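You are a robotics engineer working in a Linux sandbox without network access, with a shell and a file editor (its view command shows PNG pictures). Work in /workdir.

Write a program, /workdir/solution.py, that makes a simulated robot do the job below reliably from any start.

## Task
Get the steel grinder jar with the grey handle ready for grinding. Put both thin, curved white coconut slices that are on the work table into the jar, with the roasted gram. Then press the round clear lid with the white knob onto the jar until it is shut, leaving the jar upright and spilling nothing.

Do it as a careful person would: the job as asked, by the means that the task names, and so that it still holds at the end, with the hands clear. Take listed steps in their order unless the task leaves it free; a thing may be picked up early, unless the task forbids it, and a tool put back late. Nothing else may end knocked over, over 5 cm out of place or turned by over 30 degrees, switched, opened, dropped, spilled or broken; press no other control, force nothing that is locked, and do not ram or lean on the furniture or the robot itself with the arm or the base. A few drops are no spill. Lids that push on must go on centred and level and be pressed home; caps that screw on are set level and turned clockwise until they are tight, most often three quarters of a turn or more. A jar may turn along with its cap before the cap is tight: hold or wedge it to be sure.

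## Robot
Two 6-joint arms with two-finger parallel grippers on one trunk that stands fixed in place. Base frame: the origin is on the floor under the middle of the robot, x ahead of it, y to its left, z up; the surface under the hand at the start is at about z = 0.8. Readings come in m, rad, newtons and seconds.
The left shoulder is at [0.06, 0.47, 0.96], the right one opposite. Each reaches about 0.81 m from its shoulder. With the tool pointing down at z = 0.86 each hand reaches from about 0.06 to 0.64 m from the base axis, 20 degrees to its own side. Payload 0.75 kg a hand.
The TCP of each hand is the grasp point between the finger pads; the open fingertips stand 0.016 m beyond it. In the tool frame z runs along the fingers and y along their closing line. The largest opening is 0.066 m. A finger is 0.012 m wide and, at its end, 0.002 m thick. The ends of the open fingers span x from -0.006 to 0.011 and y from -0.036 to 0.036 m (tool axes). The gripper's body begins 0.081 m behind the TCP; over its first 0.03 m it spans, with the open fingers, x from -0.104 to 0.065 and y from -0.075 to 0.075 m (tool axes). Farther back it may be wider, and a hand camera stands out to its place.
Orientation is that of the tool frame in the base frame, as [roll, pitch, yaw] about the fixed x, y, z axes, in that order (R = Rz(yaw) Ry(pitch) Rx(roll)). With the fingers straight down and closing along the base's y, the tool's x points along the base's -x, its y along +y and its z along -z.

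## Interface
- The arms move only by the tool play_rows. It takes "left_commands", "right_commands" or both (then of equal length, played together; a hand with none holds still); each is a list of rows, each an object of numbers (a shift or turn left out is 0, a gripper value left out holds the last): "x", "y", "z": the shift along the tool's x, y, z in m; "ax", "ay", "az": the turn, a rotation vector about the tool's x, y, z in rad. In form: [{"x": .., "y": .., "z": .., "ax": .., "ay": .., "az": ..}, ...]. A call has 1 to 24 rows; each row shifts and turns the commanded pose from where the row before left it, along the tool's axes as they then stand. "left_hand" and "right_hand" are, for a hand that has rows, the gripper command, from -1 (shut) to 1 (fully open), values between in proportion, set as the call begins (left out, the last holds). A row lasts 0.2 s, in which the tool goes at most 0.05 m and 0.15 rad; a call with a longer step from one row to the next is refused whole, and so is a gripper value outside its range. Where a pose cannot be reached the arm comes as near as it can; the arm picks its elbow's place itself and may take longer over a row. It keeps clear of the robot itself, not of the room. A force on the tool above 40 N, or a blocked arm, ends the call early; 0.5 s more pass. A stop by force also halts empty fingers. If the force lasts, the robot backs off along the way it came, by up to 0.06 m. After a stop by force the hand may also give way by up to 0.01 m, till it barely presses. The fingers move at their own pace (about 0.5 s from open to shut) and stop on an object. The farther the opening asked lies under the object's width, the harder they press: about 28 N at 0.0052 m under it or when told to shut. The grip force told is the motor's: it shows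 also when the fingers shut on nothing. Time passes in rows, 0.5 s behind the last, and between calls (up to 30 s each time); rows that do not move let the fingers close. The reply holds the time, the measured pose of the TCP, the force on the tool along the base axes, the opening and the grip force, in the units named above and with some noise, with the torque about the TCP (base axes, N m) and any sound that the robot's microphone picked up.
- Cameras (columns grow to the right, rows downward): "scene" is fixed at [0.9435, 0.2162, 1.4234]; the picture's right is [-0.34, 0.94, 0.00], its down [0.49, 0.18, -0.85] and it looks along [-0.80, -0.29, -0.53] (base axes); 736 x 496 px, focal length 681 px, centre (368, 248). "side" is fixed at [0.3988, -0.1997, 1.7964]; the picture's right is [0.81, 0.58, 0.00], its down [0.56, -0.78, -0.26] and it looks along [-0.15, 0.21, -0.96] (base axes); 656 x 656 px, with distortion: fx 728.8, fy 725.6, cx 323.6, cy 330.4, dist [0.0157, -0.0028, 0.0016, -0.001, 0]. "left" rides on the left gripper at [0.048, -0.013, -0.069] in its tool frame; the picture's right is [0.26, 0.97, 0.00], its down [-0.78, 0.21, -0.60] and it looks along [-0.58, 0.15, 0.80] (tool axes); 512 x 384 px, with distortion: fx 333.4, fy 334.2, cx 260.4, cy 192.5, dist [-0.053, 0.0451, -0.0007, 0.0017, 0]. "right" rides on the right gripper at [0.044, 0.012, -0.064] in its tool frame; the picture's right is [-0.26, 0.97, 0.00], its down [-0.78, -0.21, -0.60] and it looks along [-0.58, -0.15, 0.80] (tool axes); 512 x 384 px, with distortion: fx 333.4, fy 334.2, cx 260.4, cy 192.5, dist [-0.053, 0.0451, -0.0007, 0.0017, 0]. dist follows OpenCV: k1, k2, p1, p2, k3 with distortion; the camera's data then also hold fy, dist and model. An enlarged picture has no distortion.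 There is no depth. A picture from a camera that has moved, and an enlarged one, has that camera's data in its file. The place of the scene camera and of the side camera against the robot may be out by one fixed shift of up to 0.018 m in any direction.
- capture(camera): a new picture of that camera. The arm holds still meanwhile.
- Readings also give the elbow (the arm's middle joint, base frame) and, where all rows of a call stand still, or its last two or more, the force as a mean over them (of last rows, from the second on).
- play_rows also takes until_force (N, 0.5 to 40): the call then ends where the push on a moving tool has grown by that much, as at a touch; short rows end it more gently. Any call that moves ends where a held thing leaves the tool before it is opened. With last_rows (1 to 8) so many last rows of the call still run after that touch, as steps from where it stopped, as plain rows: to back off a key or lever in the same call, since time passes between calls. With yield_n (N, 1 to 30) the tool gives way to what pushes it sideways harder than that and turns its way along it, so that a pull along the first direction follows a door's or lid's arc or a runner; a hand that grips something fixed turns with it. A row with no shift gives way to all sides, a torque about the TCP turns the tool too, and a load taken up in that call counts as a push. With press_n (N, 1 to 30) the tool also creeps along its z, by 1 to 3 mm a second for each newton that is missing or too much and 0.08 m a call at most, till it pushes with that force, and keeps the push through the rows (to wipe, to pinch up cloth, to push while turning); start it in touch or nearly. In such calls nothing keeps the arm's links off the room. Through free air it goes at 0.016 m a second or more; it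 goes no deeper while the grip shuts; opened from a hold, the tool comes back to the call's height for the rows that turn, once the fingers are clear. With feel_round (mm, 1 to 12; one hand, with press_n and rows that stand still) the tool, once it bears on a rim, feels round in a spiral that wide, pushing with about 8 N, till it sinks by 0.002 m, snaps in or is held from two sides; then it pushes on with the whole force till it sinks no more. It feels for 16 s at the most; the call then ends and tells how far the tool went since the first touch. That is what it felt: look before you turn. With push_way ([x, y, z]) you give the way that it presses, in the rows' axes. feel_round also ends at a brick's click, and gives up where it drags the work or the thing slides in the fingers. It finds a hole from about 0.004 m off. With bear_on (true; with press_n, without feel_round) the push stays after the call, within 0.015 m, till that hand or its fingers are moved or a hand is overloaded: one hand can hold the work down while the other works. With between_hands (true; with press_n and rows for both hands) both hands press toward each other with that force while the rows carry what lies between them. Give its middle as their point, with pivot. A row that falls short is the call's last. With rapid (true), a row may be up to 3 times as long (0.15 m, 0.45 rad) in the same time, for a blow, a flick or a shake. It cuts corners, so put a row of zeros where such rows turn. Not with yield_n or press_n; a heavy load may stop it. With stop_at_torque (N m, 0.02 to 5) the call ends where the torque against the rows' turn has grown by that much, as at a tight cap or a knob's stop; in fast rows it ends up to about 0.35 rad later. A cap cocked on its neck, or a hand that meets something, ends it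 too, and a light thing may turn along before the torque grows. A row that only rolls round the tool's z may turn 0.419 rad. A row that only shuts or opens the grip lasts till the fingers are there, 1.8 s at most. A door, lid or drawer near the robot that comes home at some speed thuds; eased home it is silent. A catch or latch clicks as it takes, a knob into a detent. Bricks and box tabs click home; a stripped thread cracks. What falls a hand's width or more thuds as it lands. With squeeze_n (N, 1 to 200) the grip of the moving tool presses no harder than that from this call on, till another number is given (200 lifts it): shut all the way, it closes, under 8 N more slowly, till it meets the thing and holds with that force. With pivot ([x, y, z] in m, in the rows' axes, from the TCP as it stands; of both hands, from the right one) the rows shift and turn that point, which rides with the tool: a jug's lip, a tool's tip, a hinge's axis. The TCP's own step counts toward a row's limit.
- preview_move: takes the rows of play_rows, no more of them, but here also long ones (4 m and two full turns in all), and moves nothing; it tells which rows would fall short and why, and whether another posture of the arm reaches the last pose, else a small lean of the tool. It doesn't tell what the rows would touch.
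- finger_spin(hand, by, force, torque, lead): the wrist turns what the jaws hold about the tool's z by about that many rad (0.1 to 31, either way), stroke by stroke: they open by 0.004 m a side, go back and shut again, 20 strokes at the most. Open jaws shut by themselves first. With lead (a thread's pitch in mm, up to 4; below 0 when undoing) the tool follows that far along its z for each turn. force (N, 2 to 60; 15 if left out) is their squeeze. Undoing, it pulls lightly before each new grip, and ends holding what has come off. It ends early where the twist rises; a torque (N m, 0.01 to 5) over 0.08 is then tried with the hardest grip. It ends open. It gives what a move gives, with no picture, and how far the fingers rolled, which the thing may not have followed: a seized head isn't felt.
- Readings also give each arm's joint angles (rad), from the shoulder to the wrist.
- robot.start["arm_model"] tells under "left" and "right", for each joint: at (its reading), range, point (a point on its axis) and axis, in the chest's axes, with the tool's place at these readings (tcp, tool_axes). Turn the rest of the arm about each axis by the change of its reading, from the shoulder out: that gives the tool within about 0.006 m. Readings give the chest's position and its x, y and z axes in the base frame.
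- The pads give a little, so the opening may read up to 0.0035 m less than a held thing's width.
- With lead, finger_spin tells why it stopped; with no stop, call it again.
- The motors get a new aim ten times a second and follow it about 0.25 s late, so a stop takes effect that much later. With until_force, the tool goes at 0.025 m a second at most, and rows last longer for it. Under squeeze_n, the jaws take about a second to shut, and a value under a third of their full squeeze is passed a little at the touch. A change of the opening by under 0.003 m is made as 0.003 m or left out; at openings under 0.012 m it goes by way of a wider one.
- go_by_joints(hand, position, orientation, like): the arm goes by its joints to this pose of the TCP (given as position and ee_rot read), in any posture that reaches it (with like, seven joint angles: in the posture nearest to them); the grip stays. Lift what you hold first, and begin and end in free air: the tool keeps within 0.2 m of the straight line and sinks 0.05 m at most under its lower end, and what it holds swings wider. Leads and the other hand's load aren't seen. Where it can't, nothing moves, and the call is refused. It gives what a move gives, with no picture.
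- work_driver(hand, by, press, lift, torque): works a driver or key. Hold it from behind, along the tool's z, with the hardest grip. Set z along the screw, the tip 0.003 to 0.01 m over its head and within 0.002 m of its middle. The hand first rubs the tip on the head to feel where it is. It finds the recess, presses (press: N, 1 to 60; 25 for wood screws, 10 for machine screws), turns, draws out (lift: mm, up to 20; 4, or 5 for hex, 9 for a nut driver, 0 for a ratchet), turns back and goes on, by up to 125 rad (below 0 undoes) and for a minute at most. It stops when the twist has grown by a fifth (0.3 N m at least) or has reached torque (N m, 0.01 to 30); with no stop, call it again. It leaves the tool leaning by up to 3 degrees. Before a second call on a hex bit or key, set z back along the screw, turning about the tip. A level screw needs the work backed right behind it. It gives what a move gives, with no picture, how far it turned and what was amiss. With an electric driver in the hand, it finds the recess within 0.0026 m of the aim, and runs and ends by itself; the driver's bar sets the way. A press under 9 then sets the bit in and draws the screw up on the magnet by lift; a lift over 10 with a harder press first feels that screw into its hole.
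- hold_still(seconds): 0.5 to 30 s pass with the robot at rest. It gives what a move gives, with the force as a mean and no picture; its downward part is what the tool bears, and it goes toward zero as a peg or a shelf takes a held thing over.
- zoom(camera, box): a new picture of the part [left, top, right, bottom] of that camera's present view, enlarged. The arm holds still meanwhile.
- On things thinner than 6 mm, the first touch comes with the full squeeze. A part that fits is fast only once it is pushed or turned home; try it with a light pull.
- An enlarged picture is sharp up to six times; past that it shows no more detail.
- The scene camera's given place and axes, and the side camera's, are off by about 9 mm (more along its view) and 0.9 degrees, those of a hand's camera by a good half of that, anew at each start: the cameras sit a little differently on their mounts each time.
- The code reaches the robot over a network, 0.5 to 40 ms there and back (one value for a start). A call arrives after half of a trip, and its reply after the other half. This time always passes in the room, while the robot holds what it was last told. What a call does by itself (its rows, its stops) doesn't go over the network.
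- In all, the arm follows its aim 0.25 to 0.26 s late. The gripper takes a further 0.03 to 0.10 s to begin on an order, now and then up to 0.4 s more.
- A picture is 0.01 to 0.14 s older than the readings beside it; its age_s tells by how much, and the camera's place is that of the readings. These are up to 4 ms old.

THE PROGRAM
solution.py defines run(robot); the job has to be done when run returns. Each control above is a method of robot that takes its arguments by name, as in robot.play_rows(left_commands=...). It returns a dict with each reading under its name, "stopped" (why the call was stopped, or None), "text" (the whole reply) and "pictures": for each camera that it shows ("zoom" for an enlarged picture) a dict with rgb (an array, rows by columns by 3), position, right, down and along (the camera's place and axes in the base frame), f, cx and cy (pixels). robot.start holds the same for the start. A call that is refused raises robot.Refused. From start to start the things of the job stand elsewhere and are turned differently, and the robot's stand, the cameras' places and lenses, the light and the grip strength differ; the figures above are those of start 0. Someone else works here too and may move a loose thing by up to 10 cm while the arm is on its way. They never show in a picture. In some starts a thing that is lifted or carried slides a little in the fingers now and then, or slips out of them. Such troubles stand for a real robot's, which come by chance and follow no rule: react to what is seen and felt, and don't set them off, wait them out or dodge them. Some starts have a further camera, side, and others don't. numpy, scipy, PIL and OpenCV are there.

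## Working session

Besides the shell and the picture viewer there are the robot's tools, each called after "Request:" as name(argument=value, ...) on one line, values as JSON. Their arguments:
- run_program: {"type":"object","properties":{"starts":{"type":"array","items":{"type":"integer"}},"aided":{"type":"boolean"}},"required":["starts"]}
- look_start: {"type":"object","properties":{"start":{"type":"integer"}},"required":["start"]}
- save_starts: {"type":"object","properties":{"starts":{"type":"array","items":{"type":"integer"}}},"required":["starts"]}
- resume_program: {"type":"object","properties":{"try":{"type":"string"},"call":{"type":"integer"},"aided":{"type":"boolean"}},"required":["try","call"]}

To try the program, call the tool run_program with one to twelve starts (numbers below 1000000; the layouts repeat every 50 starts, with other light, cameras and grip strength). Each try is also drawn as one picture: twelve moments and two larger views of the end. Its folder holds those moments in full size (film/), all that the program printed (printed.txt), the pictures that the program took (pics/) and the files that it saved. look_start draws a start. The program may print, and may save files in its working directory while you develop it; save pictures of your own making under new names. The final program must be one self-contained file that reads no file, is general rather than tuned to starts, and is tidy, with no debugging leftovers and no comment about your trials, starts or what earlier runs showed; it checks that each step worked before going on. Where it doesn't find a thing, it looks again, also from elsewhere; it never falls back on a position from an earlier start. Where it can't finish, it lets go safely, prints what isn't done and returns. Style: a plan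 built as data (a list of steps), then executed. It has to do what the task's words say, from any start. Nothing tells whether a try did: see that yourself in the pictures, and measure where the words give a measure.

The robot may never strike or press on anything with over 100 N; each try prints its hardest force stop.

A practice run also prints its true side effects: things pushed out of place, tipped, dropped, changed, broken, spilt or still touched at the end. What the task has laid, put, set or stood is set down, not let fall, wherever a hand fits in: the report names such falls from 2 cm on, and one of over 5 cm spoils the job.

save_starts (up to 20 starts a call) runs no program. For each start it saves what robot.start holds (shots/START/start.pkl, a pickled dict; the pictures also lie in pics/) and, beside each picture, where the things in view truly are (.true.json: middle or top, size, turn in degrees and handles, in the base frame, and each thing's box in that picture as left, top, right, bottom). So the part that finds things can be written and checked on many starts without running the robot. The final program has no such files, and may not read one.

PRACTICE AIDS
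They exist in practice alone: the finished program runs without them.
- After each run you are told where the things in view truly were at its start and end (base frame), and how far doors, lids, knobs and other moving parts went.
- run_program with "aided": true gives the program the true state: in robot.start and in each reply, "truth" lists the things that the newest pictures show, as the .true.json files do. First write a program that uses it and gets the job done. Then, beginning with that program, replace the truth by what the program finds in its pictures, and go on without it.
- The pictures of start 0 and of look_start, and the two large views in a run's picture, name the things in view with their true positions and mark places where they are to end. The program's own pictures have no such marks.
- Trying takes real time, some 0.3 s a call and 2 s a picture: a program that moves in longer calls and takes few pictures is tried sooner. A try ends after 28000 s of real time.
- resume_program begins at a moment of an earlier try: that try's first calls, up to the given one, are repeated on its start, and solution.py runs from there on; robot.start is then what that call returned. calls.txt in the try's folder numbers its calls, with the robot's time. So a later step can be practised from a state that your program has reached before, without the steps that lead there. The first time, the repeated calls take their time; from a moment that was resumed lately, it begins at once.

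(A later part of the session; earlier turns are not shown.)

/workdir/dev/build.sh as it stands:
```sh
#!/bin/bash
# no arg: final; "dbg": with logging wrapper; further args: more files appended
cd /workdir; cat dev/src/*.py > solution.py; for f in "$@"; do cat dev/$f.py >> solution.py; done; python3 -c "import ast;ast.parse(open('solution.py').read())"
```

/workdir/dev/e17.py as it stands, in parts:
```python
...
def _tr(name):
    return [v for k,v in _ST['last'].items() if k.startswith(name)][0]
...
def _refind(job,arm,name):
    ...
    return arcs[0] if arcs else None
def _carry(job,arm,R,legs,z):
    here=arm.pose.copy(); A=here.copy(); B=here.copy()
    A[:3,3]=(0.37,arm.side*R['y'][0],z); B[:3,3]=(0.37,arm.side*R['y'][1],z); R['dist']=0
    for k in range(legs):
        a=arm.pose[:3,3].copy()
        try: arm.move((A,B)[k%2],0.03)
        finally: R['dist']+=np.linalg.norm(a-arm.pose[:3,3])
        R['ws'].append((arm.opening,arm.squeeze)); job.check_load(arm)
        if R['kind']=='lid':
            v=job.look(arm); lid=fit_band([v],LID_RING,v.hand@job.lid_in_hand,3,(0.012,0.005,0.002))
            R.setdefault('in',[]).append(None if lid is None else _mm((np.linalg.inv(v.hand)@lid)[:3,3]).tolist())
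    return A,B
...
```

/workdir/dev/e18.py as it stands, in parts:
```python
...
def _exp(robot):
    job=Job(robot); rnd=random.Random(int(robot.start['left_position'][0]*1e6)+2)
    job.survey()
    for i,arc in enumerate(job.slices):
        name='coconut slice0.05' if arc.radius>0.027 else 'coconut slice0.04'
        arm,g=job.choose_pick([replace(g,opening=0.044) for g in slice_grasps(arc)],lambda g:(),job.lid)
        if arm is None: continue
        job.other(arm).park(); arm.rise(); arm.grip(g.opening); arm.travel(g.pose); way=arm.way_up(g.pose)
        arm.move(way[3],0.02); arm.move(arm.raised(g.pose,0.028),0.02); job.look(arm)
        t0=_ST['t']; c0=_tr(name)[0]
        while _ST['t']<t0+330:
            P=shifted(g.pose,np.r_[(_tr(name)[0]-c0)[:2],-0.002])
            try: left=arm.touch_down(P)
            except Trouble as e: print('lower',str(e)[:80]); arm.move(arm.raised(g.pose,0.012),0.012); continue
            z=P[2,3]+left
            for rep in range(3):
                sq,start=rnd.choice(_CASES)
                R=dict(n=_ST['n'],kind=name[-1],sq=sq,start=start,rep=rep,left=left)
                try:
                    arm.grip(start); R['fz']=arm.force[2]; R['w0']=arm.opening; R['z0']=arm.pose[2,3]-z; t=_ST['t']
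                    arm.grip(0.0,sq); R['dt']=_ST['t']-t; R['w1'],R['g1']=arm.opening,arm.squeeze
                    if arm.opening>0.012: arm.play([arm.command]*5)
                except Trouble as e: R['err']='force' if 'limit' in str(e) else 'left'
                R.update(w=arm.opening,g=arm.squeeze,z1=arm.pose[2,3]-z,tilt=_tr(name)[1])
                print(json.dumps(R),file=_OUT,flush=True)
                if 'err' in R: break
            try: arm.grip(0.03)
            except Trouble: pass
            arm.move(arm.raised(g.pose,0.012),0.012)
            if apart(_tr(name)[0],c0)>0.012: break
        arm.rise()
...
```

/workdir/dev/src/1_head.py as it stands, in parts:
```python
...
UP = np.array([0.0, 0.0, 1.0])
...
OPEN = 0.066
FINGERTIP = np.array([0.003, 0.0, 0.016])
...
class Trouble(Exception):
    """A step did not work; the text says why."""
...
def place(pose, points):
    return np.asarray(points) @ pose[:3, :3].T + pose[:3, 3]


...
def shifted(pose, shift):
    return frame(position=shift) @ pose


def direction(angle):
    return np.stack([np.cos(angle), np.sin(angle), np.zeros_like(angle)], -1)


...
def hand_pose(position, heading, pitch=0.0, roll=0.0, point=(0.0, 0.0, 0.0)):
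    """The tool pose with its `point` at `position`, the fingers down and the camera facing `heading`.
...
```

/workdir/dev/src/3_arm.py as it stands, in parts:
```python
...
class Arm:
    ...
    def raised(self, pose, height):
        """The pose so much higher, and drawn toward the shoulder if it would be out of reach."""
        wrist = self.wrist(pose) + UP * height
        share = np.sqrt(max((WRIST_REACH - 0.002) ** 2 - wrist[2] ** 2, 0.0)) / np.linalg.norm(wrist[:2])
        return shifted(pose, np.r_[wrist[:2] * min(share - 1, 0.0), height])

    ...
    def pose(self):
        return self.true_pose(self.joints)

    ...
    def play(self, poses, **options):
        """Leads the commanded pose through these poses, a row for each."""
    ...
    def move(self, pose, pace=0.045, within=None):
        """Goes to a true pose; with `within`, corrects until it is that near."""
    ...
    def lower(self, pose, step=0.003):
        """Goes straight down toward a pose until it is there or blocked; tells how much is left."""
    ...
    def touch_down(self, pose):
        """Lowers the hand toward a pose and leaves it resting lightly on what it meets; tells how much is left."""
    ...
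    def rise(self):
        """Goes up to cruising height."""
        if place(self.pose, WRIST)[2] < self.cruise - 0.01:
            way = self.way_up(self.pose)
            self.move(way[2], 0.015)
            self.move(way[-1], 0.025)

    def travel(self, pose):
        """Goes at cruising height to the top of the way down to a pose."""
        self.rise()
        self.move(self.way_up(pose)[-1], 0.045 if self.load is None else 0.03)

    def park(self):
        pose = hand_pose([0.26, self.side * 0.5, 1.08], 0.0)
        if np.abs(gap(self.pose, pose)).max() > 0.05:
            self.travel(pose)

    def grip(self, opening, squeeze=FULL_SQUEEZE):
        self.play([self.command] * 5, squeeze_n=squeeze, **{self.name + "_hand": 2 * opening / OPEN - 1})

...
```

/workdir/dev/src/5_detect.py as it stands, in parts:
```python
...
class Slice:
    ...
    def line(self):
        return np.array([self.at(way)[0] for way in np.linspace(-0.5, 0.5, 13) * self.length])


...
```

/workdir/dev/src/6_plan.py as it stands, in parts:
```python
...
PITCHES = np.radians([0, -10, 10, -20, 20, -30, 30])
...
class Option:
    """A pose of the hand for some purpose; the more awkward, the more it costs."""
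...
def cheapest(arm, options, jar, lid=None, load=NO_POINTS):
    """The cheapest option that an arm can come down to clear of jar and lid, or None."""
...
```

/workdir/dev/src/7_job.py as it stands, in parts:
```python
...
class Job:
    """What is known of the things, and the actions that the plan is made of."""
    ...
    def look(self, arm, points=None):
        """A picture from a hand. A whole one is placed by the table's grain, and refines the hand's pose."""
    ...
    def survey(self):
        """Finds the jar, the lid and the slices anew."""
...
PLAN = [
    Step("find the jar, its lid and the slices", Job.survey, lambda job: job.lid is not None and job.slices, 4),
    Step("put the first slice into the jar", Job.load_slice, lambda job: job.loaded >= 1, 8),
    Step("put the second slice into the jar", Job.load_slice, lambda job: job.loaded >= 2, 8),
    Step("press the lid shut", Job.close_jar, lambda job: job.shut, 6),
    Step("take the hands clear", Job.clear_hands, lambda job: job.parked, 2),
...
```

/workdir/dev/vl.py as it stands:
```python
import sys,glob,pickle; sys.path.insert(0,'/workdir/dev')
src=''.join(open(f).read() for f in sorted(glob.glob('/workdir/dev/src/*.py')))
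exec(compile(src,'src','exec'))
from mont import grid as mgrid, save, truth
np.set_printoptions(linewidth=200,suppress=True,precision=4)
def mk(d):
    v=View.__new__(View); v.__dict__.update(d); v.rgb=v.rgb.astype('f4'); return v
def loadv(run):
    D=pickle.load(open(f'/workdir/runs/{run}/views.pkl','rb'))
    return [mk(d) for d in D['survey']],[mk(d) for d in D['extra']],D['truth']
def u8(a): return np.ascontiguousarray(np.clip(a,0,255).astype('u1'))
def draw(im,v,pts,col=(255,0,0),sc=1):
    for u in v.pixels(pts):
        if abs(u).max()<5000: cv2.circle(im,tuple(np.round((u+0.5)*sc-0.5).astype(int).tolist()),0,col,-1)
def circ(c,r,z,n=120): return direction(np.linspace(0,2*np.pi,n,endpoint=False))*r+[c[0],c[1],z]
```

```bash
cd /workdir; python3 - <<'E'
import json,glob,re,numpy as np
R=[json.loads(l)|{'s':f.split('/')[1][9:]} for f in glob.glob('runs/041_*/res.jsonl') for l in open(f)]
for k in '45':
    print('kind',k)
    for sq,st in [(7.5,0.028),(7.5,0.035),(7.5,0.044),(10,0.035),(10,0.044),(5,0.035)]:
        a=[r for r in R if r['kind']==k and r['sq']==sq and r['start']==st]
        x=[r for r in a if 'err' not in r and 0.002<r['w']<0.0115]
        print('  sq',sq,'st',st,' '.join('%.0f'%(r['g']) for r in sorted(x,key=lambda r:-r['g'])),'| other',['%.0f/%.0f'%(r['w']*1e3,r['g']) for r in a if r not in x])
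for s in ('27','9','20','23'):
    for k in '45':
        x=[r for r in R if r['s']==s and r['kind']==k]
        print(s,k,len(x),' '.join('%.0f(%.1f)'%(r['g'],r['w']*1e3) for r in sorted(x,key=lambda r:-r['g'])[:6]),'| thin',' '.join('%.0f(%.1f)'%(r['g'],r['w']*1e3) for r in sorted(x,key=lambda r:r['w']) if 0.001<r['w']<0.0055))
print(np.percentile([r['dt'] for r in R if 'dt' in r],[0,10,50,90,100]))
E
```

```text
kind 4
  sq 7.5 st 0.028 17 15 13 13 11 10 10 9 9 8 7 6 5 | other ['27/5', '27/5', '22/4', '24/6', '29/5', '27/6']
  sq 7.5 st 0.035 23 22 22 20 20 8 8 7 7 7 6 6 6 5 5 5 | other ['28/5', '32/5', '31/5', '28/5', '30/9', '28/6']
  sq 7.5 st 0.044 25 22 17 15 14 9 8 8 8 7 6 5 5 | other ['36/4', '26/5', '29/4', '28/4']
  sq 10 st 0.035 24 24 23 23 23 19 19 17 16 15 14 9 8 6 | other ['0/26', '21/10', '28/9', '26/8']
  sq 10 st 0.044 26 22 22 19 18 18 18 17 16 10 10 9 8 8 8 | other ['16/8', '6/10', '30/7', '18/8', '28/9']
  sq 5 st 0.035 25 13 13 12 12 7 6 4 3 | other ['18/3', '25/4', '36/6', '36/6', '27/4', '36/4']
kind 5
  sq 7.5 st 0.028 14 10 8 7 7 6 6 6 6 | other []
  sq 7.5 st 0.035 22 9 9 9 8 8 8 5 3 | other []
  sq 7.5 st 0.044 20 9 8 8 8 5 | other ['0/3', '0/0']
  sq 10 st 0.035 12 12 12 12 11 11 11 | other ['0/2']
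  sq 10 st 0.044 27 22 12 12 11 11 11 9 | other []
  sq 5 st 0.035 21 7 6 5 4 | other ['0/26']
27 4 27 18(7.0) 15(8.1) 10(7.6) 10(20.7) 9(28.0) 9(30.5) | thin 
27 5 9 22(6.7) 21(6.2) 12(6.7) 9(6.2) 7(7.6) 6(5.9) | thin 
9 4 33 26(6.5) 25(6.5) 24(6.5) 24(6.1) 23(7.2) 23(6.5) | thin 
9 5 15 27(6.5) 26(0.0) 12(5.7) 12(5.7) 11(6.1) 11(5.7) | thin 
20 4 30 25(6.6) 22(6.6) 20(6.9) 19(7.9) 18(7.9) 17(8.3) | thin 
20 5 15 22(6.6) 20(5.9) 14(7.3) 12(5.6) 12(6.3) 11(5.6) | thin 
23 4 21 26(0.0) 19(7.9) 18(8.2) 16(8.4) 15(8.6) 15(8.4) | thin 
23 5 9 12(5.8) 11(5.0) 9(5.8) 8(5.5) 8(5.8) 8(5.5) | thin 11(5.0)
[2.7 3.  3.8 6.3 7.1]
```

```bash
cd /workdir
sed -e 's/sq,start=rnd.choice(_CASES)/sq,c=rnd.choice(_CASES); start=0.022/; s/arm.grip(0.0,sq)/arm.grip(c,sq)/; s/sq=sq,start=start/sq=sq,c=c/; s/opening=0.044/opening=0.022/; s/arm.grip(0.03)/arm.grip(0.022)/; s/^_CASES=.*/_CASES=[(7.5,0.0063),(7.5,0.0071),(7.5,0.008),(4,0.0063),(4,0.0071),(11,0.0071)]/; s/>0.012: break/>0.02: break/' dev/e18.py > dev/e19.py; dev/build.sh dbg e19
```

```text
(no output)
```

Request:
run_program(starts=[27,9,20,12], aided=true)

```text
start 27: the program ran to its end; ended at 843 s after 467 calls; force stops 0; side effects: coconut broken; picture: runs/042_start27/film.png
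truly, at the start (base frame, m): coconut slice middle [0.411, -0.23, 0.803], turned 103.0 degrees; grinder jar middle [0.456, -0.031, 0.856], turned 92.0 degrees; coconut slice middle [0.286, -0.255, 0.803], turned 178.0 degrees; lid latch middle [0.458, -0.104, 0.904], slid to 0.0 (shut 0.0, open 0.009); grinder jar lid middle [0.39, 0.15, 0.823], turned -90.0 degrees; jar spindle middle [0.455, -0.008, 0.831], turned to -0.0 degrees (shut 0.0, open 360.0)
truly, at the end (base frame, m): coconut slice middle [0.424, -0.233, 0.803], turned 98.0 degrees; grinder jar middle [0.456, -0.031, 0.856], turned 92.0 degrees; coconut slice middle [0.29, -0.247, 0.802], turned 164.0 degrees; lid latch middle [0.458, -0.104, 0.904], slid to 0.0 (shut 0.0, open 0.009); tablespoon middle [0.621, -0.195, 0.809], turned -101.0 degrees; jar spindle middle [0.455, -0.008, 0.831], turned to -0.0 degrees (shut 0.0, open 360.0); dough ball middle [0.555, -0.46, 0.816]; measuring cup middle [0.7, -0.37, 0.817], turned -98.0 degrees; small steel plate middle [0.575, -0.5, 0.809], turned -90.0 degrees; dough ball middle [0.549, -0.536, 0.816]; dough ball middle [0.614, -0.501, 0.817]; kitchen scale tare button middle [0.517, 0.655, 0.819], slid to -0.0 (shut 0.0, open 0.002); steel bowl middle [0.565, 0.5, 0.828], turned -90.0 degrees; grinder jar lid middle [0.39, 0.15, 0.823], turned -90.0 degrees
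truly, parts that move: lid latch slides from 0 (shut) to 9 (open) mm: 0 at the start, 0 to 0 on the way, 0 at the end; jar spindle turns from 0 (shut) to 360 (open) degrees: -0 at the start, -0 to -0 on the way, -0 at the end; kitchen scale tare button slides from 0 (shut) to 2 (open) mm: -0 at the start, -0 to -0 on the way, -0 at the end; pulse button slides from 0 (shut) to 4 (open) mm: -0 at the start, -0 to -0 on the way, -0 at the end; speed dial turns from 0 (shut) to 135 (open) degrees: 0 at the start, 0 to 0 on the way, 0 at the end; drive coupler turns from 0 (shut) to 360 (open) degrees: -0 at the start, -0 to -0 on the way, -0 at the end

start 9: the program ran to its end; ended at 825 s after 484 calls; force stops 0; side effects: coconut broken; picture: runs/042_start9/film.png
truly, at the start (base frame, m): coconut slice middle [0.488, -0.102, 0.803], turned 47.0 degrees; grinder jar middle [0.401, 0.091, 0.856], turned 177.0 degrees; coconut slice middle [0.378, -0.19, 0.803], turned 178.0 degrees; lid latch middle [0.474, 0.086, 0.904], slid to 0.0 (shut 0.0, open 0.009); jar spindle middle [0.378, 0.092, 0.831], turned to -0.0 degrees (shut 0.0, open 360.0); grinder jar lid middle [0.44, 0.25, 0.823], turned -90.0 degrees
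truly, at the end (base frame, m): coconut slice middle [0.494, -0.111, 0.803], turned 45.0 degrees; grinder jar middle [0.401, 0.091, 0.856], turned 177.0 degrees; coconut slice middle [0.378, -0.186, 0.802], turned 168.0 degrees; lid latch middle [0.474, 0.086, 0.904], slid to 0.0 (shut 0.0, open 0.009); tablespoon middle [0.671, -0.095, 0.809], turned -101.0 degrees; jar spindle middle [0.378, 0.092, 0.831], turned to -0.0 degrees (shut 0.0, open 360.0); small steel plate middle [0.625, -0.4, 0.809], turned -90.0 degrees; grinder jar lid middle [0.44, 0.25, 0.823], turned -90.0 degrees
truly, parts that move: lid latch slides from 0 (shut) to 9 (open) mm: 0 at the start, 0 to 0 on the way, 0 at the end; jar spindle turns from 0 (shut) to 360 (open) degrees: -0 at the start, -0 to -0 on the way, -0 at the end

start 20: the program ran to its end; ended at 809 s after 453 calls; force stops 0; side effects: coconut broken; picture: runs/042_start20/film.png
truly, at the start (base frame, m): coconut slice middle [0.54, -0.151, 0.803], turned -55.0 degrees; grinder jar middle [0.415, 0.029, 0.856], turned -175.0 degrees; coconut slice middle [0.275, -0.214, 0.803], turned 119.0 degrees; lid latch middle [0.488, 0.035, 0.904], slid to 0.0 (shut 0.0, open 0.009); jar spindle middle [0.392, 0.027, 0.831], turned to -0.0 degrees (shut 0.0, open 360.0); grinder jar lid middle [0.39, 0.2, 0.823], turned -90.0 degrees
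truly, at the end (base frame, m): coconut slice middle [0.539, -0.142, 0.803], turned -61.0 degrees; grinder jar middle [0.415, 0.029, 0.856], turned -175.0 degrees; coconut slice middle [0.273, -0.21, 0.802], turned 134.0 degrees; tablespoon middle [0.621, -0.145, 0.809], turned -101.0 degrees; lid latch middle [0.488, 0.035, 0.904], slid to 0.0 (shut 0.0, open 0.009); jar spindle middle [0.392, 0.027, 0.831], turned to -0.0 degrees (shut 0.0, open 360.0); measuring cup middle [0.7, -0.32, 0.817], turned -98.0 degrees; dough ball middle [0.555, -0.41, 0.816]; small steel plate middle [0.575, -0.45, 0.809], turned -90.0 degrees; steel bowl middle [0.565, 0.55, 0.828], turned -90.0 degrees; kitchen scale tare button middle [0.517, 0.706, 0.819], slid to -0.0 (shut 0.0, open 0.002); grinder jar lid middle [0.39, 0.2, 0.823], turned -90.0 degrees; chana dal bowl middle [0.9, -0.05, 0.813], turned -90.0 degrees
truly, parts that move: lid latch slides from 0 (shut) to 9 (open) mm: 0 at the start, 0 to 0 on the way, 0 at the end; jar spindle turns from 0 (shut) to 360 (open) degrees: -0 at the start, -0 to -0 on the way, -0 at the end; kitchen scale tare button slides from 0 (shut) to 2 (open) mm: -0 at the start, -0 to -0 on the way, -0 at the end

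start 12: the program ran to its end; ended at 831 s after 509 calls; force stops 0; side effects: coconut broken; picture: runs/042_start12/film.png
truly, at the start (base frame, m): coconut slice middle [0.45, -0.175, 0.803], turned 77.0 degrees; grinder jar middle [0.457, 0.073, 0.856], turned -166.0 degrees; coconut slice middle [0.33, -0.119, 0.803], turned -86.0 degrees; lid latch middle [0.528, 0.09, 0.904], slid to 0.0 (shut 0.0, open 0.009); grinder jar lid middle [0.39, 0.25, 0.823], turned -90.0 degrees; jar spindle middle [0.435, 0.068, 0.831], turned to -0.0 degrees (shut 0.0, open 360.0)
truly, at the end (base frame, m): coconut slice middle [0.458, -0.18, 0.803], turned 72.0 degrees; grinder jar middle [0.457, 0.073, 0.856], turned -166.0 degrees; coconut slice middle [0.34, -0.122, 0.802], turned -106.0 degrees; tablespoon middle [0.621, -0.095, 0.809], turned -101.0 degrees; lid latch middle [0.528, 0.09, 0.904], slid to 0.0 (shut 0.0, open 0.009); jar spindle middle [0.435, 0.068, 0.831], turned to -0.0 degrees (shut 0.0, open 360.0); measuring cup middle [0.7, -0.27, 0.817], turned -98.0 degrees; small steel plate middle [0.575, -0.4, 0.809], turned -90.0 degrees; grinder jar lid middle [0.39, 0.25, 0.823], turned -90.0 degrees; steel bowl middle [0.565, 0.6, 0.828], turned -90.0 degrees
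truly, parts that move: lid latch slides from 0 (shut) to 9 (open) mm: 0 at the start, 0 to 0 on the way, 0 at the end; jar spindle turns from 0 (shut) to 360 (open) degrees: -0 at the start, -0 to -0 on the way, -0 at the end; kitchen scale tare button slides from 0 (shut) to 2 (open) mm: -0 at the start, -0 to -0 on the way, -0 at the end
```

```bash
cd /workdir; python3 - <<'E'
import json,glob,re,numpy as np
R=[json.loads(l)|{'s':f.split('/')[1][9:]} for f in glob.glob('runs/042_*/res.jsonl') for l in open(f)]
for k in '45':
    print('kind',k)
    for sq,st in [(7.5,0.0063),(7.5,0.0071),(7.5,0.008),(4,0.0063),(4,0.0071),(11,0.0071)]:
        a=[r for r in R if r['kind']==k and r['sq']==sq and r['c']==st]
        x=[r for r in a if 'err' not in r and 0.002<r['w']<0.0115]
        print('  sq',sq,'c',st,' '.join('%.0f'%(r['g']) for r in sorted(x,key=lambda r:-r['g'])),'| other',len(a)-len(x))
for s in ('27','9','20','12'):
    for k in '45':
        x=[r for r in R if r['s']==s and r['kind']==k]
        print(s,k,len(x),' '.join('%.0f(%.1f)'%(r['g'],r['w']*1e3) for r in sorted(x,key=lambda r:-r['g'])[:6]))
E
```

```text
kind 4
  sq 7.5 c 0.0063 23 14 14 13 12 12 12 10 8 7 7 4 3 3 3 2 1 | other 5
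  sq 7.5 c 0.0071 21 21 15 15 7 7 4 4 4 3 3 2 2 2 2 1 1 0 0 | other 4
  sq 7.5 c 0.008 13 4 4 2 1 1 0 0 0 0 0 0 0 0 | other 10
  sq 4 c 0.0063 25 17 17 15 12 9 6 3 2 2 | other 9
  sq 4 c 0.0071 22 13 8 5 4 4 2 0 0 0 | other 10
  sq 11 c 0.0071 19 19 17 16 16 15 15 14 13 11 5 5 2 1 1 0 0 0 | other 0
kind 5
  sq 7.5 c 0.0063 26 25 20 20 20 12 9 6 4 3 3 2 2 1 1 1 0 | other 4
  sq 7.5 c 0.0071 21 3 2 2 1 1 1 1 0 0 0 0 0 0 0 0 0 0 0 0 0 0 0 0 | other 0
  sq 7.5 c 0.008 3 2 2 0 0 0 0 0 0 0 0 0 0 0 0 0 | other 2
  sq 4 c 0.0063 22 16 15 14 14 14 14 5 4 3 2 2 2 0 0 0 0 0 0 0 | other 3
  sq 4 c 0.0071 22 9 8 6 4 4 4 4 3 3 2 2 1 1 1 1 1 1 1 0 0 0 0 0 0 0 | other 3
  sq 11 c 0.0071 5 4 3 3 2 2 1 1 1 0 0 0 0 0 0 0 0 0 0 0 | other 0
27 4 31 31(5.6) 25(5.6) 23(5.6) 19(7.8) 17(6.7) 15(8.4)
27 5 34 33(5.9) 32(5.6) 22(6.2) 20(7.3) 20(5.9) 16(5.9)
9 4 28 25(6.5) 21(6.5) 21(6.5) 15(8.4) 15(8.4) 15(8.0)
9 5 36 26(5.7) 25(5.7) 14(5.7) 14(5.7) 8(6.1) 4(6.8)
20 4 30 30(5.3) 22(7.3) 19(7.6) 17(7.3) 17(7.3) 16(7.6)
20 5 31 22(5.9) 21(6.3) 20(6.6) 15(5.6) 14(5.6) 12(6.6)
12 4 37 29(4.8) 27(6.9) 13(7.8) 12(8.9) 9(5.7) 8(5.8)
12 5 34 30(5.4) 9(5.8) 5(5.8) 4(6.7) 4(5.8) 3(5.8)
```

```bash
cd /workdir
python3 - <<'E'
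import json,glob,re,numpy as np,collections
for run in ('032','033','034'):
  out=[]
  for f in sorted(glob.glob(f'runs/{run}_*/res.jsonl')):
    R=[json.loads(l) for l in open(f)]
    air=[r for r in R if r.get('stage') in('rise','carry','set','ok','down')]
    out.append('%s:%d/%.1fm'%(f.split('/')[1][9:],sum('err' in r and 'spot' not in r['err'] for r in air),sum(r.get('dist',0.15) for r in air)))
  print(run,' '.join(out))
E
grep -h "truth coconut" runs/036_start{9,10,12}/log.txt runs/037_start{15,22}/log.txt | awk '{print $5,$6,$7,$8,$9,$10}' | grep "0.8[56]" | tail -40 | awk '{printf "%s %s %s %s| ", $1,$4,$5,$6}'
```

```text
032 
033 0:1/4.3m 10:0/5.6m 11:0/1.4m 12:0/5.6m 13:2/7.3m 14:2/5.4m 18:0/1.3m 3:1/3.9m 5:2/2.1m 6:1/4.5m 8:1/6.4m 9:1/1.4m
034 0:1/1.6m 11:0/1.9m 12:1/0.8m 13:0/2.6m 18:0/1.9m 3:0/3.0m 5:0/1.2m 6:1/1.9m 8:2/0.8m 9:1/1.5m
slice0.052 -0.146 0.859] 32| slice0.052 -0.146 0.859] 33| slice0.052 -0.146 0.859] 32| slice0.052 -0.146 0.859] 33| slice0.043 -0.176 0.858] 8| slice0.043 -0.177 0.858] 8| slice0.052 -0.146 0.858] 33| slice0.052 -0.145 0.858] 32| slice0.043 -0.176 0.858] 7| slice0.052 -0.145 0.858] 32| slice0.043 -0.176 0.858] 7| slice0.043 -0.124 0.863] 8| slice0.043 0.859] 5 152.0| slice0.043 0.859] 3 152.0| slice0.052 -0.184 0.863] 11| slice0.043 0.859] 2 151.0| slice0.052 0.859] 16 -170.0| slice0.043 0.858] 2 150.0| slice0.052 0.859] 16 -169.0| slice0.052 0.859] 17 -168.0| slice0.052 0.859] 18 -168.0| slice0.052 0.859] 19 -168.0| slice0.052 0.859] 19 -168.0| slice0.043 0.858] 3 149.0| slice0.052 0.859] 20 -168.0| slice0.052 0.859] 21 -168.0| slice0.043 0.858] 3 149.0| slice0.052 0.859] 22 -167.0| slice0.043 0.858] 4 149.0| slice0.052 0.859] 23 -166.0| slice0.043 0.858] 4 149.0| slice0.052 0.859] 24 -167.0| slice0.043 0.858] 4 148.0| slice0.052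 0.859] 24 -167.0| slice0.052 0.859] 25 -167.0| slice0.052 0.858] 150 -129.0| slice0.052 0.858] 149 -129.0| slice0.052 0.85 ] 161| slice0.052 0.858] 131 -133.0| slice0.043 0.858] 5 147.0| 
```

```bash
cd /workdir
cp -r dev/src dev/src_v4; cat /tmp/t2.py; cat dev/sv.py; cat dev/sub.py
```

```text
exec(open('dev/vl.py').read())
from mont import load
import time
class R: pass
for i in range(30):
    r=R(); r.start=load(i); job=Job(r); T=truth(i)
    g=lambda n:[t for t in T if t['name']==n]
    if not (g('jar spindle') and g('grinder jar') and g('grinder jar lid')): print(i,'missing'); continue
    c=np.array(g('jar spindle')[0]['centre']); h=np.array(g('grinder jar')[0]['handles'][0])
    job.jar=frame(turn(UP*np.arctan2(*(h-c)[1::-1])),[*c[:2],TABLE]); job.lid=frame(position=[*g('grinder jar lid')[0]['centre'][:2],TABLE])
    out=[]
    t0=time.time()
    for t in g('coconut slice'):
      for flip in (1,-1):
        R0,L,sag=(0.0185,0.047,0.007) if t['size'][0]<0.047 else (0.039,0.056,0.005)
        f=np.radians(t['yaw'])+flip*np.pi/2; m=np.array(t['centre'][:2])+sag*direction(f)[:2]
        arc=Slice(m-R0*direction(f)[:2],R0,f,L,0.008,0.7)
        drops=lambda grasp: slice_drops(job.jar, place(np.linalg.inv(grasp.pose), arc.line), job.taken)
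        arm,gr=job.choose_pick(list(slice_grasps(arc)),drops,job.lid)
        if arm is None:
            arm,gr=job.choose_pick(list(drag_grasps(arc)),lambda g:(),job.lid)
            out.append('DRAG '+('none' if arm is None else '%s p%d o%d c%.1f'%(arm.name[0],np.degrees(gr.pitch),gr.opening*1e3,gr.cost)))
        else:
            d=cheapest(arm,drops(gr),job.jar,load=place(np.linalg.inv(gr.pose), arc.line))
            out.append('%s c%.1f -> '%(arm.name[0],gr.cost)+('HANDOVER' if d is None else 'p%d r%d c%.1f'%(round(np.degrees(d.pitch)),round(np.degrees(d.pose[2,1])),d.cost)))
    arm,gr=job.choose_pick(list(knob_grasps(job.lid,PITCHES)),job.seats,None)
    s=cheapest(arm,job.seats(gr),job.jar)
    print(i,out,'lid',arm.name[0],round(np.degrees(gr.pitch)),None if s is None else round(s.cost,1),'%.0fs'%(time.time()-t0),flush=True)
exec(open('dev/vl.py').read())
import re
def surveys(run):
    _,V,T=loadv(run); out=[]; last=[]; tr={}
    for l in open(f'runs/{run}/log.txt'):
        m=re.search(r' look (\d+) ',l)
        if m: last.append((int(m.group(1)),'zoom' in l))
        m=re.search(r'truth (coconut slice[\d.]+) \[(.*?)\] (\S+) (\S+)',l)
        if m: tr[m.group(1)]=(np.array(m.group(2).split(),float),m.group(3))
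        m=re.search(r' survey .*jar \[(.*?)\] (\S+) lid \[(.*?)\]',l)
        if m:
            jar=frame(turn(UP*np.radians(float(m.group(2)))),np.r_[np.array(m.group(1).split(),float)/1e3,TABLE]); lid=frame(position=np.array(m.group(3).split(),float)/1e3)
            if not out: S=V[:12]
            else:
                idx=[i for i,z in last]
                # the sweep: twelve whole pictures in a row
                k=max(i for i in range(len(last)-11) if not any(z for _,z in last[i:i+12]))
                ks=[i for i in range(len(last)-11) if not any(z for _,z in last[i:i+12])]
                def high(i): return all(V[j].hand[2,3]>0.98 for j,_ in last[i:i+12]) and abs(V[last[i][0]].hand[0,3]-0.2)<0.02
                k=max([i for i in ks if high(i)] or [k])
                S=[V[i] for i,_ in last[k:k+12]]
            out.append((S,jar,lid,dict(tr))); last=[]
    return out
def sub(f,a,b):
    f='/workdir/dev/src/'+f if '/' not in f else f
    s=open(f).read(); assert s.count(a)==1,(f,a[:70],s.count(a)); open(f,'w').write(s.replace(a,b))
def between(f,a,b,new):
    f='/workdir/dev/src/'+f if '/' not in f else f
    s=open(f).read(); i=s.index(a); j=s.index(b,i); open(f,'w').write(s[:i]+new+s[j:])
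```

```bash
cd /workdir; python3 - <<'E'
s=open('dev/e17.py').read()
head=s[:s.index('def _carry')]
open('dev/e20.py','w').write(head+'''
def _grasps(arc,pitch,flip,a,inset):
    chord=(arc.line[0]+arc.line[-1])/2+inset*direction(arc.facing)
    low=FINGERTIP+[0.005*np.sign(pitch),0,0]
    heading=arc.facing+flip
    yield Option(0,hand_pose(chord-(a*np.sign(pitch))*direction(heading)*(-1 if _SIGN<0 else 1),heading,pitch,point=low),pitch,OPEN)
_p=hand_pose([0,0,0],0.0,0.3); _SIGN=0
def _grasps(arc,pitch,flip,a,inset):
    chord=(arc.line[0]+arc.line[-1])/2+inset*direction(arc.facing); heading=arc.facing+flip
    if not pitch: yield Option(0,hand_pose(chord,heading,0.0,point=FINGERTIP),0.0,OPEN); return
    P=hand_pose([0,0,0],heading,pitch); ends=place(P,[FINGERTIP+[s*0.005,0,0] for s in(-1,1)]); k=ends[:,2].argmin()
    up=(ends[1-k]-ends[k])*[1,1,0]; up/=np.linalg.norm(up)
    yield Option(0,hand_pose(chord-a*up,heading,pitch,point=FINGERTIP+[(2*k-1)*0.005,0,0]),pitch,OPEN)
def _exp(robot):
    job=Job(robot); rnd=random.Random(int(robot.start['left_position'][0]*1e6)+5)
    job.survey(); arm=job.arms[1]; job.arms[0].park()
    arcs={('coconut slice0.05' if a.radius>0.027 else 'coconut slice0.04'):a for a in job.slices}; job.slices=[]
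    for name,arc in arcs.items():
        end=_ST['t']+330
        while _ST['t']<end and arc is not None:
            for _ in range(30):
                pitch=rnd.choice(list(PITCHES[:5])*2+list(PITCHES[5:])); flip=rnd.choice([0,np.pi]); a=rnd.choice([0.002,0.004]); inset=0.003
                g=cheapest(arm,_grasps(arc,pitch,flip,a,inset),job.jar,job.lid)
                if g: break
            else: break
            ends=place(g.pose,[FINGERTIP+[s*0.005,0,0] for s in(-1,1)]); k=ends[:,2].argmin()
            R=dict(n=_ST['n'],kind=name[-1],pitch=round(np.degrees(pitch)),a=a,toapex=bool((ends[1-k]-ends[k])@direction(arc.facing)>0),tilt0=_tr(name)[1],stage='approach',ws=[],
                   arc=[*arc.centre,arc.radius,arc.facing,arc.length,arc.width])
            try:
                arm.rise(); arm.grip(g.opening); arm.travel(g.pose)
                arm.move(arm.raised(g.pose,0.028),0.02); job.look(arm); R['view']=len(_V)-1
                R['left']=arm.touch_down(shifted(g.pose,-UP*0.002)); R['stage']='shut'; R['fz']=arm.force[2]; R['off']=(np.linalg.inv(g.pose)@arm.pose)[:3,3].tolist()
                job.look(arm); R['view2']=len(_V)-1
                arm.grip(0.03,7.5); R['ws'].append((arm.opening,arm.squeeze))
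                if not 0.036<arm.opening<0.054: raise Trouble('missed')
                R['stage']='lift'; z0=arm.pose[2,3]
                arm.move(arm.raised(arm.pose,0.014),0.012,within=0.004); R['ws'].append((arm.opening,arm.squeeze))
                if arm.opening<0.036: raise Trouble('slipped')
                R['stage']='hold'; arm.play([arm.command]*12); R['ws'].append((arm.opening,arm.squeeze))
                if arm.opening<0.036: raise Trouble('slipped')
                R['stage']='ok'; B=arm.pose.copy(); B[2,3]=z0+0.003; arm.lower(B)
            except Trouble as e: R['err']=str(e)[-60:]; R['at']=arm.pose[:3,3].tolist(); R['g']=arm.squeeze
            arc=_refind(job,arm,name); R['lands']=_tr(name)[0].tolist()
            print(json.dumps(R),file=_OUT,flush=True)
_run=_exp
_KEEP=False
''')
E
dev/build.sh dbg e20
```

```text
(no output)
```

Request:
run_program(starts=[2,10,12,20,27,24], aided=true)

```text
start 2: the program ran to its end; ended at 450 s after 269 calls; force stops 0; side effects: none; picture: runs/043_start2/film.png
truly, at the start (base frame, m): coconut slice middle [0.428, -0.155, 0.803], turned -58.0 degrees; grinder jar middle [0.387, 0.001, 0.856], turned 178.0 degrees; coconut slice middle [0.305, -0.11, 0.803], turned -114.0 degrees; lid latch middle [0.46, -0.002, 0.904], slid to 0.0 (shut 0.0, open 0.009); jar spindle middle [0.364, 0.002, 0.831], turned to -0.0 degrees (shut 0.0, open 360.0); grinder jar lid middle [0.39, 0.15, 0.823], turned -90.0 degrees
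truly, at the end (base frame, m): coconut slice middle [0.423, -0.136, 0.803], turned -50.0 degrees; grinder jar middle [0.387, 0.001, 0.856], turned 178.0 degrees; coconut slice middle [0.305, -0.11, 0.803], turned -114.0 degrees; lid latch middle [0.46, -0.002, 0.904], slid to 0.0 (shut 0.0, open 0.009); tablespoon middle [0.621, -0.195, 0.809], turned -101.0 degrees; jar spindle middle [0.364, 0.002, 0.831], turned to -0.0 degrees (shut 0.0, open 360.0); grinder jar lid middle [0.39, 0.15, 0.823], turned -90.0 degrees; steel bowl middle [0.565, 0.5, 0.828], turned -90.0 degrees
truly, parts that move: lid latch slides from 0 (shut) to 9 (open) mm: 0 at the start, 0 to 0 on the way, 0 at the end; jar spindle turns from 0 (shut) to 360 (open) degrees: -0 at the start, -0 to -0 on the way, -0 at the end; press lever turns from 0 (shut) to 150 (open) degrees: -0 at the start, -0 to -0 on the way, -0 at the end; press plate turns from 0 (shut) to 108 (open) degrees: -0 at the start, -0 to -0 on the way, -0 at the end

start 10: the program ran to its end; ended at 823 s after 481 calls; force stops 0; side effects: none; picture: runs/043_start10/film.png
truly, at the start (base frame, m): coconut slice middle [0.519, -0.123, 0.803], turned -166.0 degrees; grinder jar middle [0.333, 0.05, 0.856], turned 180.0 degrees; coconut slice middle [0.367, -0.072, 0.803], turned 58.0 degrees; lid latch middle [0.406, 0.049, 0.904], slid to 0.0 (shut 0.0, open 0.009); jar spindle middle [0.31, 0.05, 0.831], turned to -0.0 degrees (shut 0.0, open 360.0); grinder jar lid middle [0.39, 0.2, 0.823], turned -90.0 degrees; dough ball middle [0.549, -0.486, 0.816]; small steel plate middle [0.575, -0.45, 0.809], turned -90.0 degrees; dough ball middle [0.555, -0.41, 0.816]
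truly, at the end (base frame, m): coconut slice middle [0.504, -0.126, 0.803], turned -180.0 degrees; grinder jar middle [0.333, 0.05, 0.856], turned 180.0 degrees; coconut slice middle [0.373, -0.051, 0.803], turned 50.0 degrees; tablespoon middle [0.621, -0.145, 0.809], turned -101.0 degrees; lid latch middle [0.406, 0.049, 0.904], slid to 0.0 (shut 0.0, open 0.009); dough ball middle [0.555, -0.41, 0.816]; measuring cup middle [0.7, -0.32, 0.817], turned -98.0 degrees; small steel plate middle [0.575, -0.45, 0.809], turned -90.0 degrees; jar spindle middle [0.31, 0.05, 0.831], turned to -0.0 degrees (shut 0.0, open 360.0); dough ball middle [0.614, -0.451, 0.817]; dough ball middle [0.549, -0.486, 0.816]; steel bowl middle [0.565, 0.55, 0.828], turned -90.0 degrees; grinder jar lid middle [0.39, 0.2, 0.823], turned -90.0 degrees
truly, parts that move: lid latch slides from 0 (shut) to 9 (open) mm: 0 at the start, 0 to 0 on the way, 0 at the end; jar spindle turns from 0 (shut) to 360 (open) degrees: -0 at the start, -0 to -0 on the way, -0 at the end; kitchen scale tare button slides from 0 (shut) to 2 (open) mm: -0 at the start, -0 to -0 on the way, -0 at the end

start 12: the program ran to its end; ended at 789 s after 492 calls; force stops 0; side effects: none; picture: runs/043_start12/film.png
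truly, at the start (base frame, m): coconut slice middle [0.45, -0.175, 0.803], turned 77.0 degrees; grinder jar middle [0.457, 0.073, 0.856], turned -166.0 degrees; coconut slice middle [0.33, -0.119, 0.803], turned -86.0 degrees; lid latch middle [0.528, 0.09, 0.904], slid to 0.0 (shut 0.0, open 0.009); grinder jar lid middle [0.39, 0.25, 0.823], turned -90.0 degrees; jar spindle middle [0.435, 0.068, 0.831], turned to -0.0 degrees (shut 0.0, open 360.0)
truly, at the end (base frame, m): coconut slice middle [0.462, -0.214, 0.803], turned -115.0 degrees; grinder jar middle [0.457, 0.073, 0.856], turned -166.0 degrees; coconut slice middle [0.31, -0.133, 0.803], turned -97.0 degrees; dough ball middle [0.555, -0.36, 0.816]; tablespoon middle [0.621, -0.095, 0.809], turned -101.0 degrees; small steel plate middle [0.575, -0.4, 0.809], turned -90.0 degrees; dough ball middle [0.549, -0.436, 0.816]; jar spindle middle [0.435, 0.068, 0.831], turned to -0.0 degrees (shut 0.0, open 360.0); dough ball middle [0.614, -0.401, 0.817]; lid latch middle [0.528, 0.09, 0.904], slid to 0.0 (shut 0.0, open 0.009); measuring cup middle [0.7, -0.27, 0.817], turned -98.0 degrees; grinder jar lid middle [0.39, 0.25, 0.823], turned -90.0 degrees; steel bowl middle [0.565, 0.6, 0.828], turned -90.0 degrees
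truly, parts that move: lid latch slides from 0 (shut) to 9 (open) mm: 0 at the start, 0 to 0 on the way, 0 at the end; jar spindle turns from 0 (shut) to 360 (open) degrees: -0 at the start, -0 to -0 on the way, -0 at the end; kitchen scale tare button slides from 0 (shut) to 2 (open) mm: -0 at the start, -0 to -0 on the way, -0 at the end

start 20: the program crashed; ended at 443 s after 270 calls; force stops 0; side effects: none; picture: runs/043_start20/film.png
truly, at the start (base frame, m): coconut slice middle [0.54, -0.151, 0.803], turned -55.0 degrees; grinder jar middle [0.415, 0.029, 0.856], turned -175.0 degrees; coconut slice middle [0.275, -0.214, 0.803], turned 119.0 degrees; lid latch middle [0.488, 0.035, 0.904], slid to 0.0 (shut 0.0, open 0.009); jar spindle middle [0.392, 0.027, 0.831], turned to -0.0 degrees (shut 0.0, open 360.0); grinder jar lid middle [0.39, 0.2, 0.823], turned -90.0 degrees
truly, at the end (base frame, m): coconut slice middle [0.54, -0.151, 0.803], turned -55.0 degrees; grinder jar middle [0.415, 0.029, 0.856], turned -175.0 degrees; coconut slice middle [0.229, -0.186, 0.803], turned -171.0 degrees; jar spindle middle [0.392, 0.027, 0.831], turned to -0.0 degrees (shut 0.0, open 360.0); lid latch middle [0.488, 0.035, 0.904], slid to 0.0 (shut 0.0, open 0.009); steel bowl middle [0.565, 0.55, 0.828], turned -90.0 degrees; dough ball middle [0.555, -0.41, 0.816]; kitchen scale tare button middle [0.517, 0.706, 0.819], slid to -0.0 (shut 0.0, open 0.002); tablespoon middle [0.621, -0.145, 0.809], turned -101.0 degrees; grinder jar lid middle [0.39, 0.2, 0.823], turned -90.0 degrees; small steel plate middle [0.575, -0.45, 0.809], turned -90.0 degrees
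truly, parts that move: lid latch slides from 0 (shut) to 9 (open) mm: 0 at the start, 0 to 0 on the way, 0 at the end; jar spindle turns from 0 (shut) to 360 (open) degrees: -0 at the start, -0 to -0 on the way, -0 at the end; kitchen scale tare button slides from 0 (shut) to 2 (open) mm: -0 at the start, -0 to -0 on the way, -0 at the end
Traceback (most recent call last):
  File "solution.py", line 1586, in run
    try: _run(robot)
         ~~~~^^^^^^^
  File "solution.py", line 1641, in _exp
    R['left']=arm.touch_down(shifted(g.pose,-UP*0.002)); R['stage']='shut'; R['fz']=arm.force[2]; R['off']=(np.linalg.inv(g.pose)@arm.pose)[:3,3].tolist()
              ~~~~~~~~~~~~~~^^^^^^^^^^^^^^^^^^^^^^^^^^^
  File "solution.py", line 1525, in g
    try: r=f(*a,**k)
           ~^^^^^^^^
  File "solution.py", line 386, in touch_down
    self.ease()
    ~~~~~~~~~^^
  File "solution.py", line 380, in ease
    self.play([self.chain(joints)[0] for joints in np.linspace(self.aim, self.joints + self.lead, 4)[1:]])
    ~~~~~~~~~^^^^^^^^^^^^^^^^^^^^^^^^^^^^^^^^^^^^^^^^^^^^^^^^^^^^^^^^^^^^^^^^^^^^^^^^^^^^^^^^^^^^^^^^^^^^^
  File "solution.py", line 324, in play
    reply = self.robot.play_rows(**{self.name + "_commands": rows}, **options)
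  File "solution.py", line 1579, in call
    r=self.queue.pop(0) if self.queue else getattr(self._r,name)(**k)
                                           ~~~~~~~~~~~~~~~~~~~~~^^^^^
Refused: row 1 steps farther than a row can; nothing moved

start 27: the program ran to its end; ended at 834 s after 547 calls; force stops 0; side effects: none; picture: runs/043_start27/film.png
truly, at the start (base frame, m): coconut slice middle [0.411, -0.23, 0.803], turned 103.0 degrees; grinder jar middle [0.456, -0.031, 0.856], turned 92.0 degrees; coconut slice middle [0.286, -0.255, 0.803], turned 178.0 degrees; lid latch middle [0.458, -0.104, 0.904], slid to 0.0 (shut 0.0, open 0.009); grinder jar lid middle [0.39, 0.15, 0.823], turned -90.0 degrees; jar spindle middle [0.455, -0.008, 0.831], turned to -0.0 degrees (shut 0.0, open 360.0)
truly, at the end (base frame, m): coconut slice middle [0.431, -0.23, 0.803], turned 107.0 degrees; grinder jar middle [0.456, -0.031, 0.856], turned 92.0 degrees; coconut slice middle [0.285, -0.269, 0.803], turned 159.0 degrees; lid latch middle [0.458, -0.104, 0.904], slid to 0.0 (shut 0.0, open 0.009); tablespoon middle [0.621, -0.195, 0.809], turned -101.0 degrees; jar spindle middle [0.455, -0.008, 0.831], turned to -0.0 degrees (shut 0.0, open 360.0); dough ball middle [0.555, -0.46, 0.816]; small steel plate middle [0.575, -0.5, 0.809], turned -90.0 degrees; dough ball middle [0.549, -0.536, 0.816]; measuring cup middle [0.7, -0.37, 0.817], turned -98.0 degrees; dough ball middle [0.614, -0.501, 0.817]; kitchen scale tare button middle [0.517, 0.655, 0.819], slid to -0.0 (shut 0.0, open 0.002); steel bowl middle [0.565, 0.5, 0.828], turned -90.0 degrees; grinder jar lid middle [0.39, 0.15, 0.823], turned -90.0 degrees
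truly, parts that move: lid latch slides from 0 (shut) to 9 (open) mm: 0 at the start, 0 to 0 on the way, 0 at the end; jar spindle turns from 0 (shut) to 360 (open) degrees: -0 at the start, -0 to -0 on the way, -0 at the end; kitchen scale tare button slides from 0 (shut) to 2 (open) mm: -0 at the start, -0 to -0 on the way, -0 at the end; pulse button slides from 0 (shut) to 4 (open) mm: -0 at the start, -0 to -0 on the way, -0 at the end; speed dial turns from 0 (shut) to 135 (open) degrees: 0 at the start, 0 to 0 on the way, 0 at the end; drive coupler turns from 0 (shut) to 360 (open) degrees: -0 at the start, -0 to -0 on the way, -0 at the end

start 24: the program ran to its end; ended at 541 s after 305 calls; force stops 0; side effects: none; picture: runs/043_start24/film.png
truly, at the start (base frame, m): coconut slice middle [0.49, -0.144, 0.803], turned -47.0 degrees; grinder jar middle [0.296, -0.022, 0.856], turned -88.0 degrees; coconut slice middle [0.27, -0.151, 0.803], turned -134.0 degrees; lid latch middle [0.294, 0.051, 0.904], slid to 0.0 (shut 0.0, open 0.009); jar spindle middle [0.297, -0.045, 0.831], turned to -0.0 degrees (shut 0.0, open 360.0); grinder jar lid middle [0.39, 0.15, 0.823], turned -90.0 degrees; tablespoon middle [0.621, -0.195, 0.809], turned -101.0 degrees
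truly, at the end (base frame, m): coconut slice middle [0.491, -0.156, 0.803], turned -79.0 degrees; grinder jar middle [0.296, -0.022, 0.856], turned -88.0 degrees; coconut slice middle [0.266, -0.149, 0.803], turned -126.0 degrees; jar spindle middle [0.297, -0.045, 0.831], turned to -0.0 degrees (shut 0.0, open 360.0); lid latch middle [0.294, 0.051, 0.904], slid to 0.0 (shut 0.0, open 0.009); tablespoon middle [0.621, -0.195, 0.809], turned -101.0 degrees; grinder jar lid middle [0.39, 0.15, 0.823], turned -90.0 degrees; measuring cup middle [0.7, -0.37, 0.817], turned -98.0 degrees; dough ball middle [0.555, -0.46, 0.816]; kitchen scale tare button middle [0.517, 0.655, 0.819], slid to -0.0 (shut 0.0, open 0.002); steel bowl middle [0.565, 0.5, 0.828], turned -90.0 degrees; small steel plate middle [0.575, -0.5, 0.809], turned -90.0 degrees; dough ball middle [0.614, -0.501, 0.817]; dough ball middle [0.549, -0.536, 0.816]
truly, parts that move: lid latch slides from 0 (shut) to 9 (open) mm: 0 at the start, 0 to 0 on the way, 0 at the end; jar spindle turns from 0 (shut) to 360 (open) degrees: -0 at the start, -0 to -0 on the way, -0 at the end; kitchen scale tare button slides from 0 (shut) to 2 (open) mm: -0 at the start, -0 to -0 on the way, -0 at the end; speed dial turns from 0 (shut) to 135 (open) degrees: 0 at the start, 0 to 0 on the way, 0 at the end
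```

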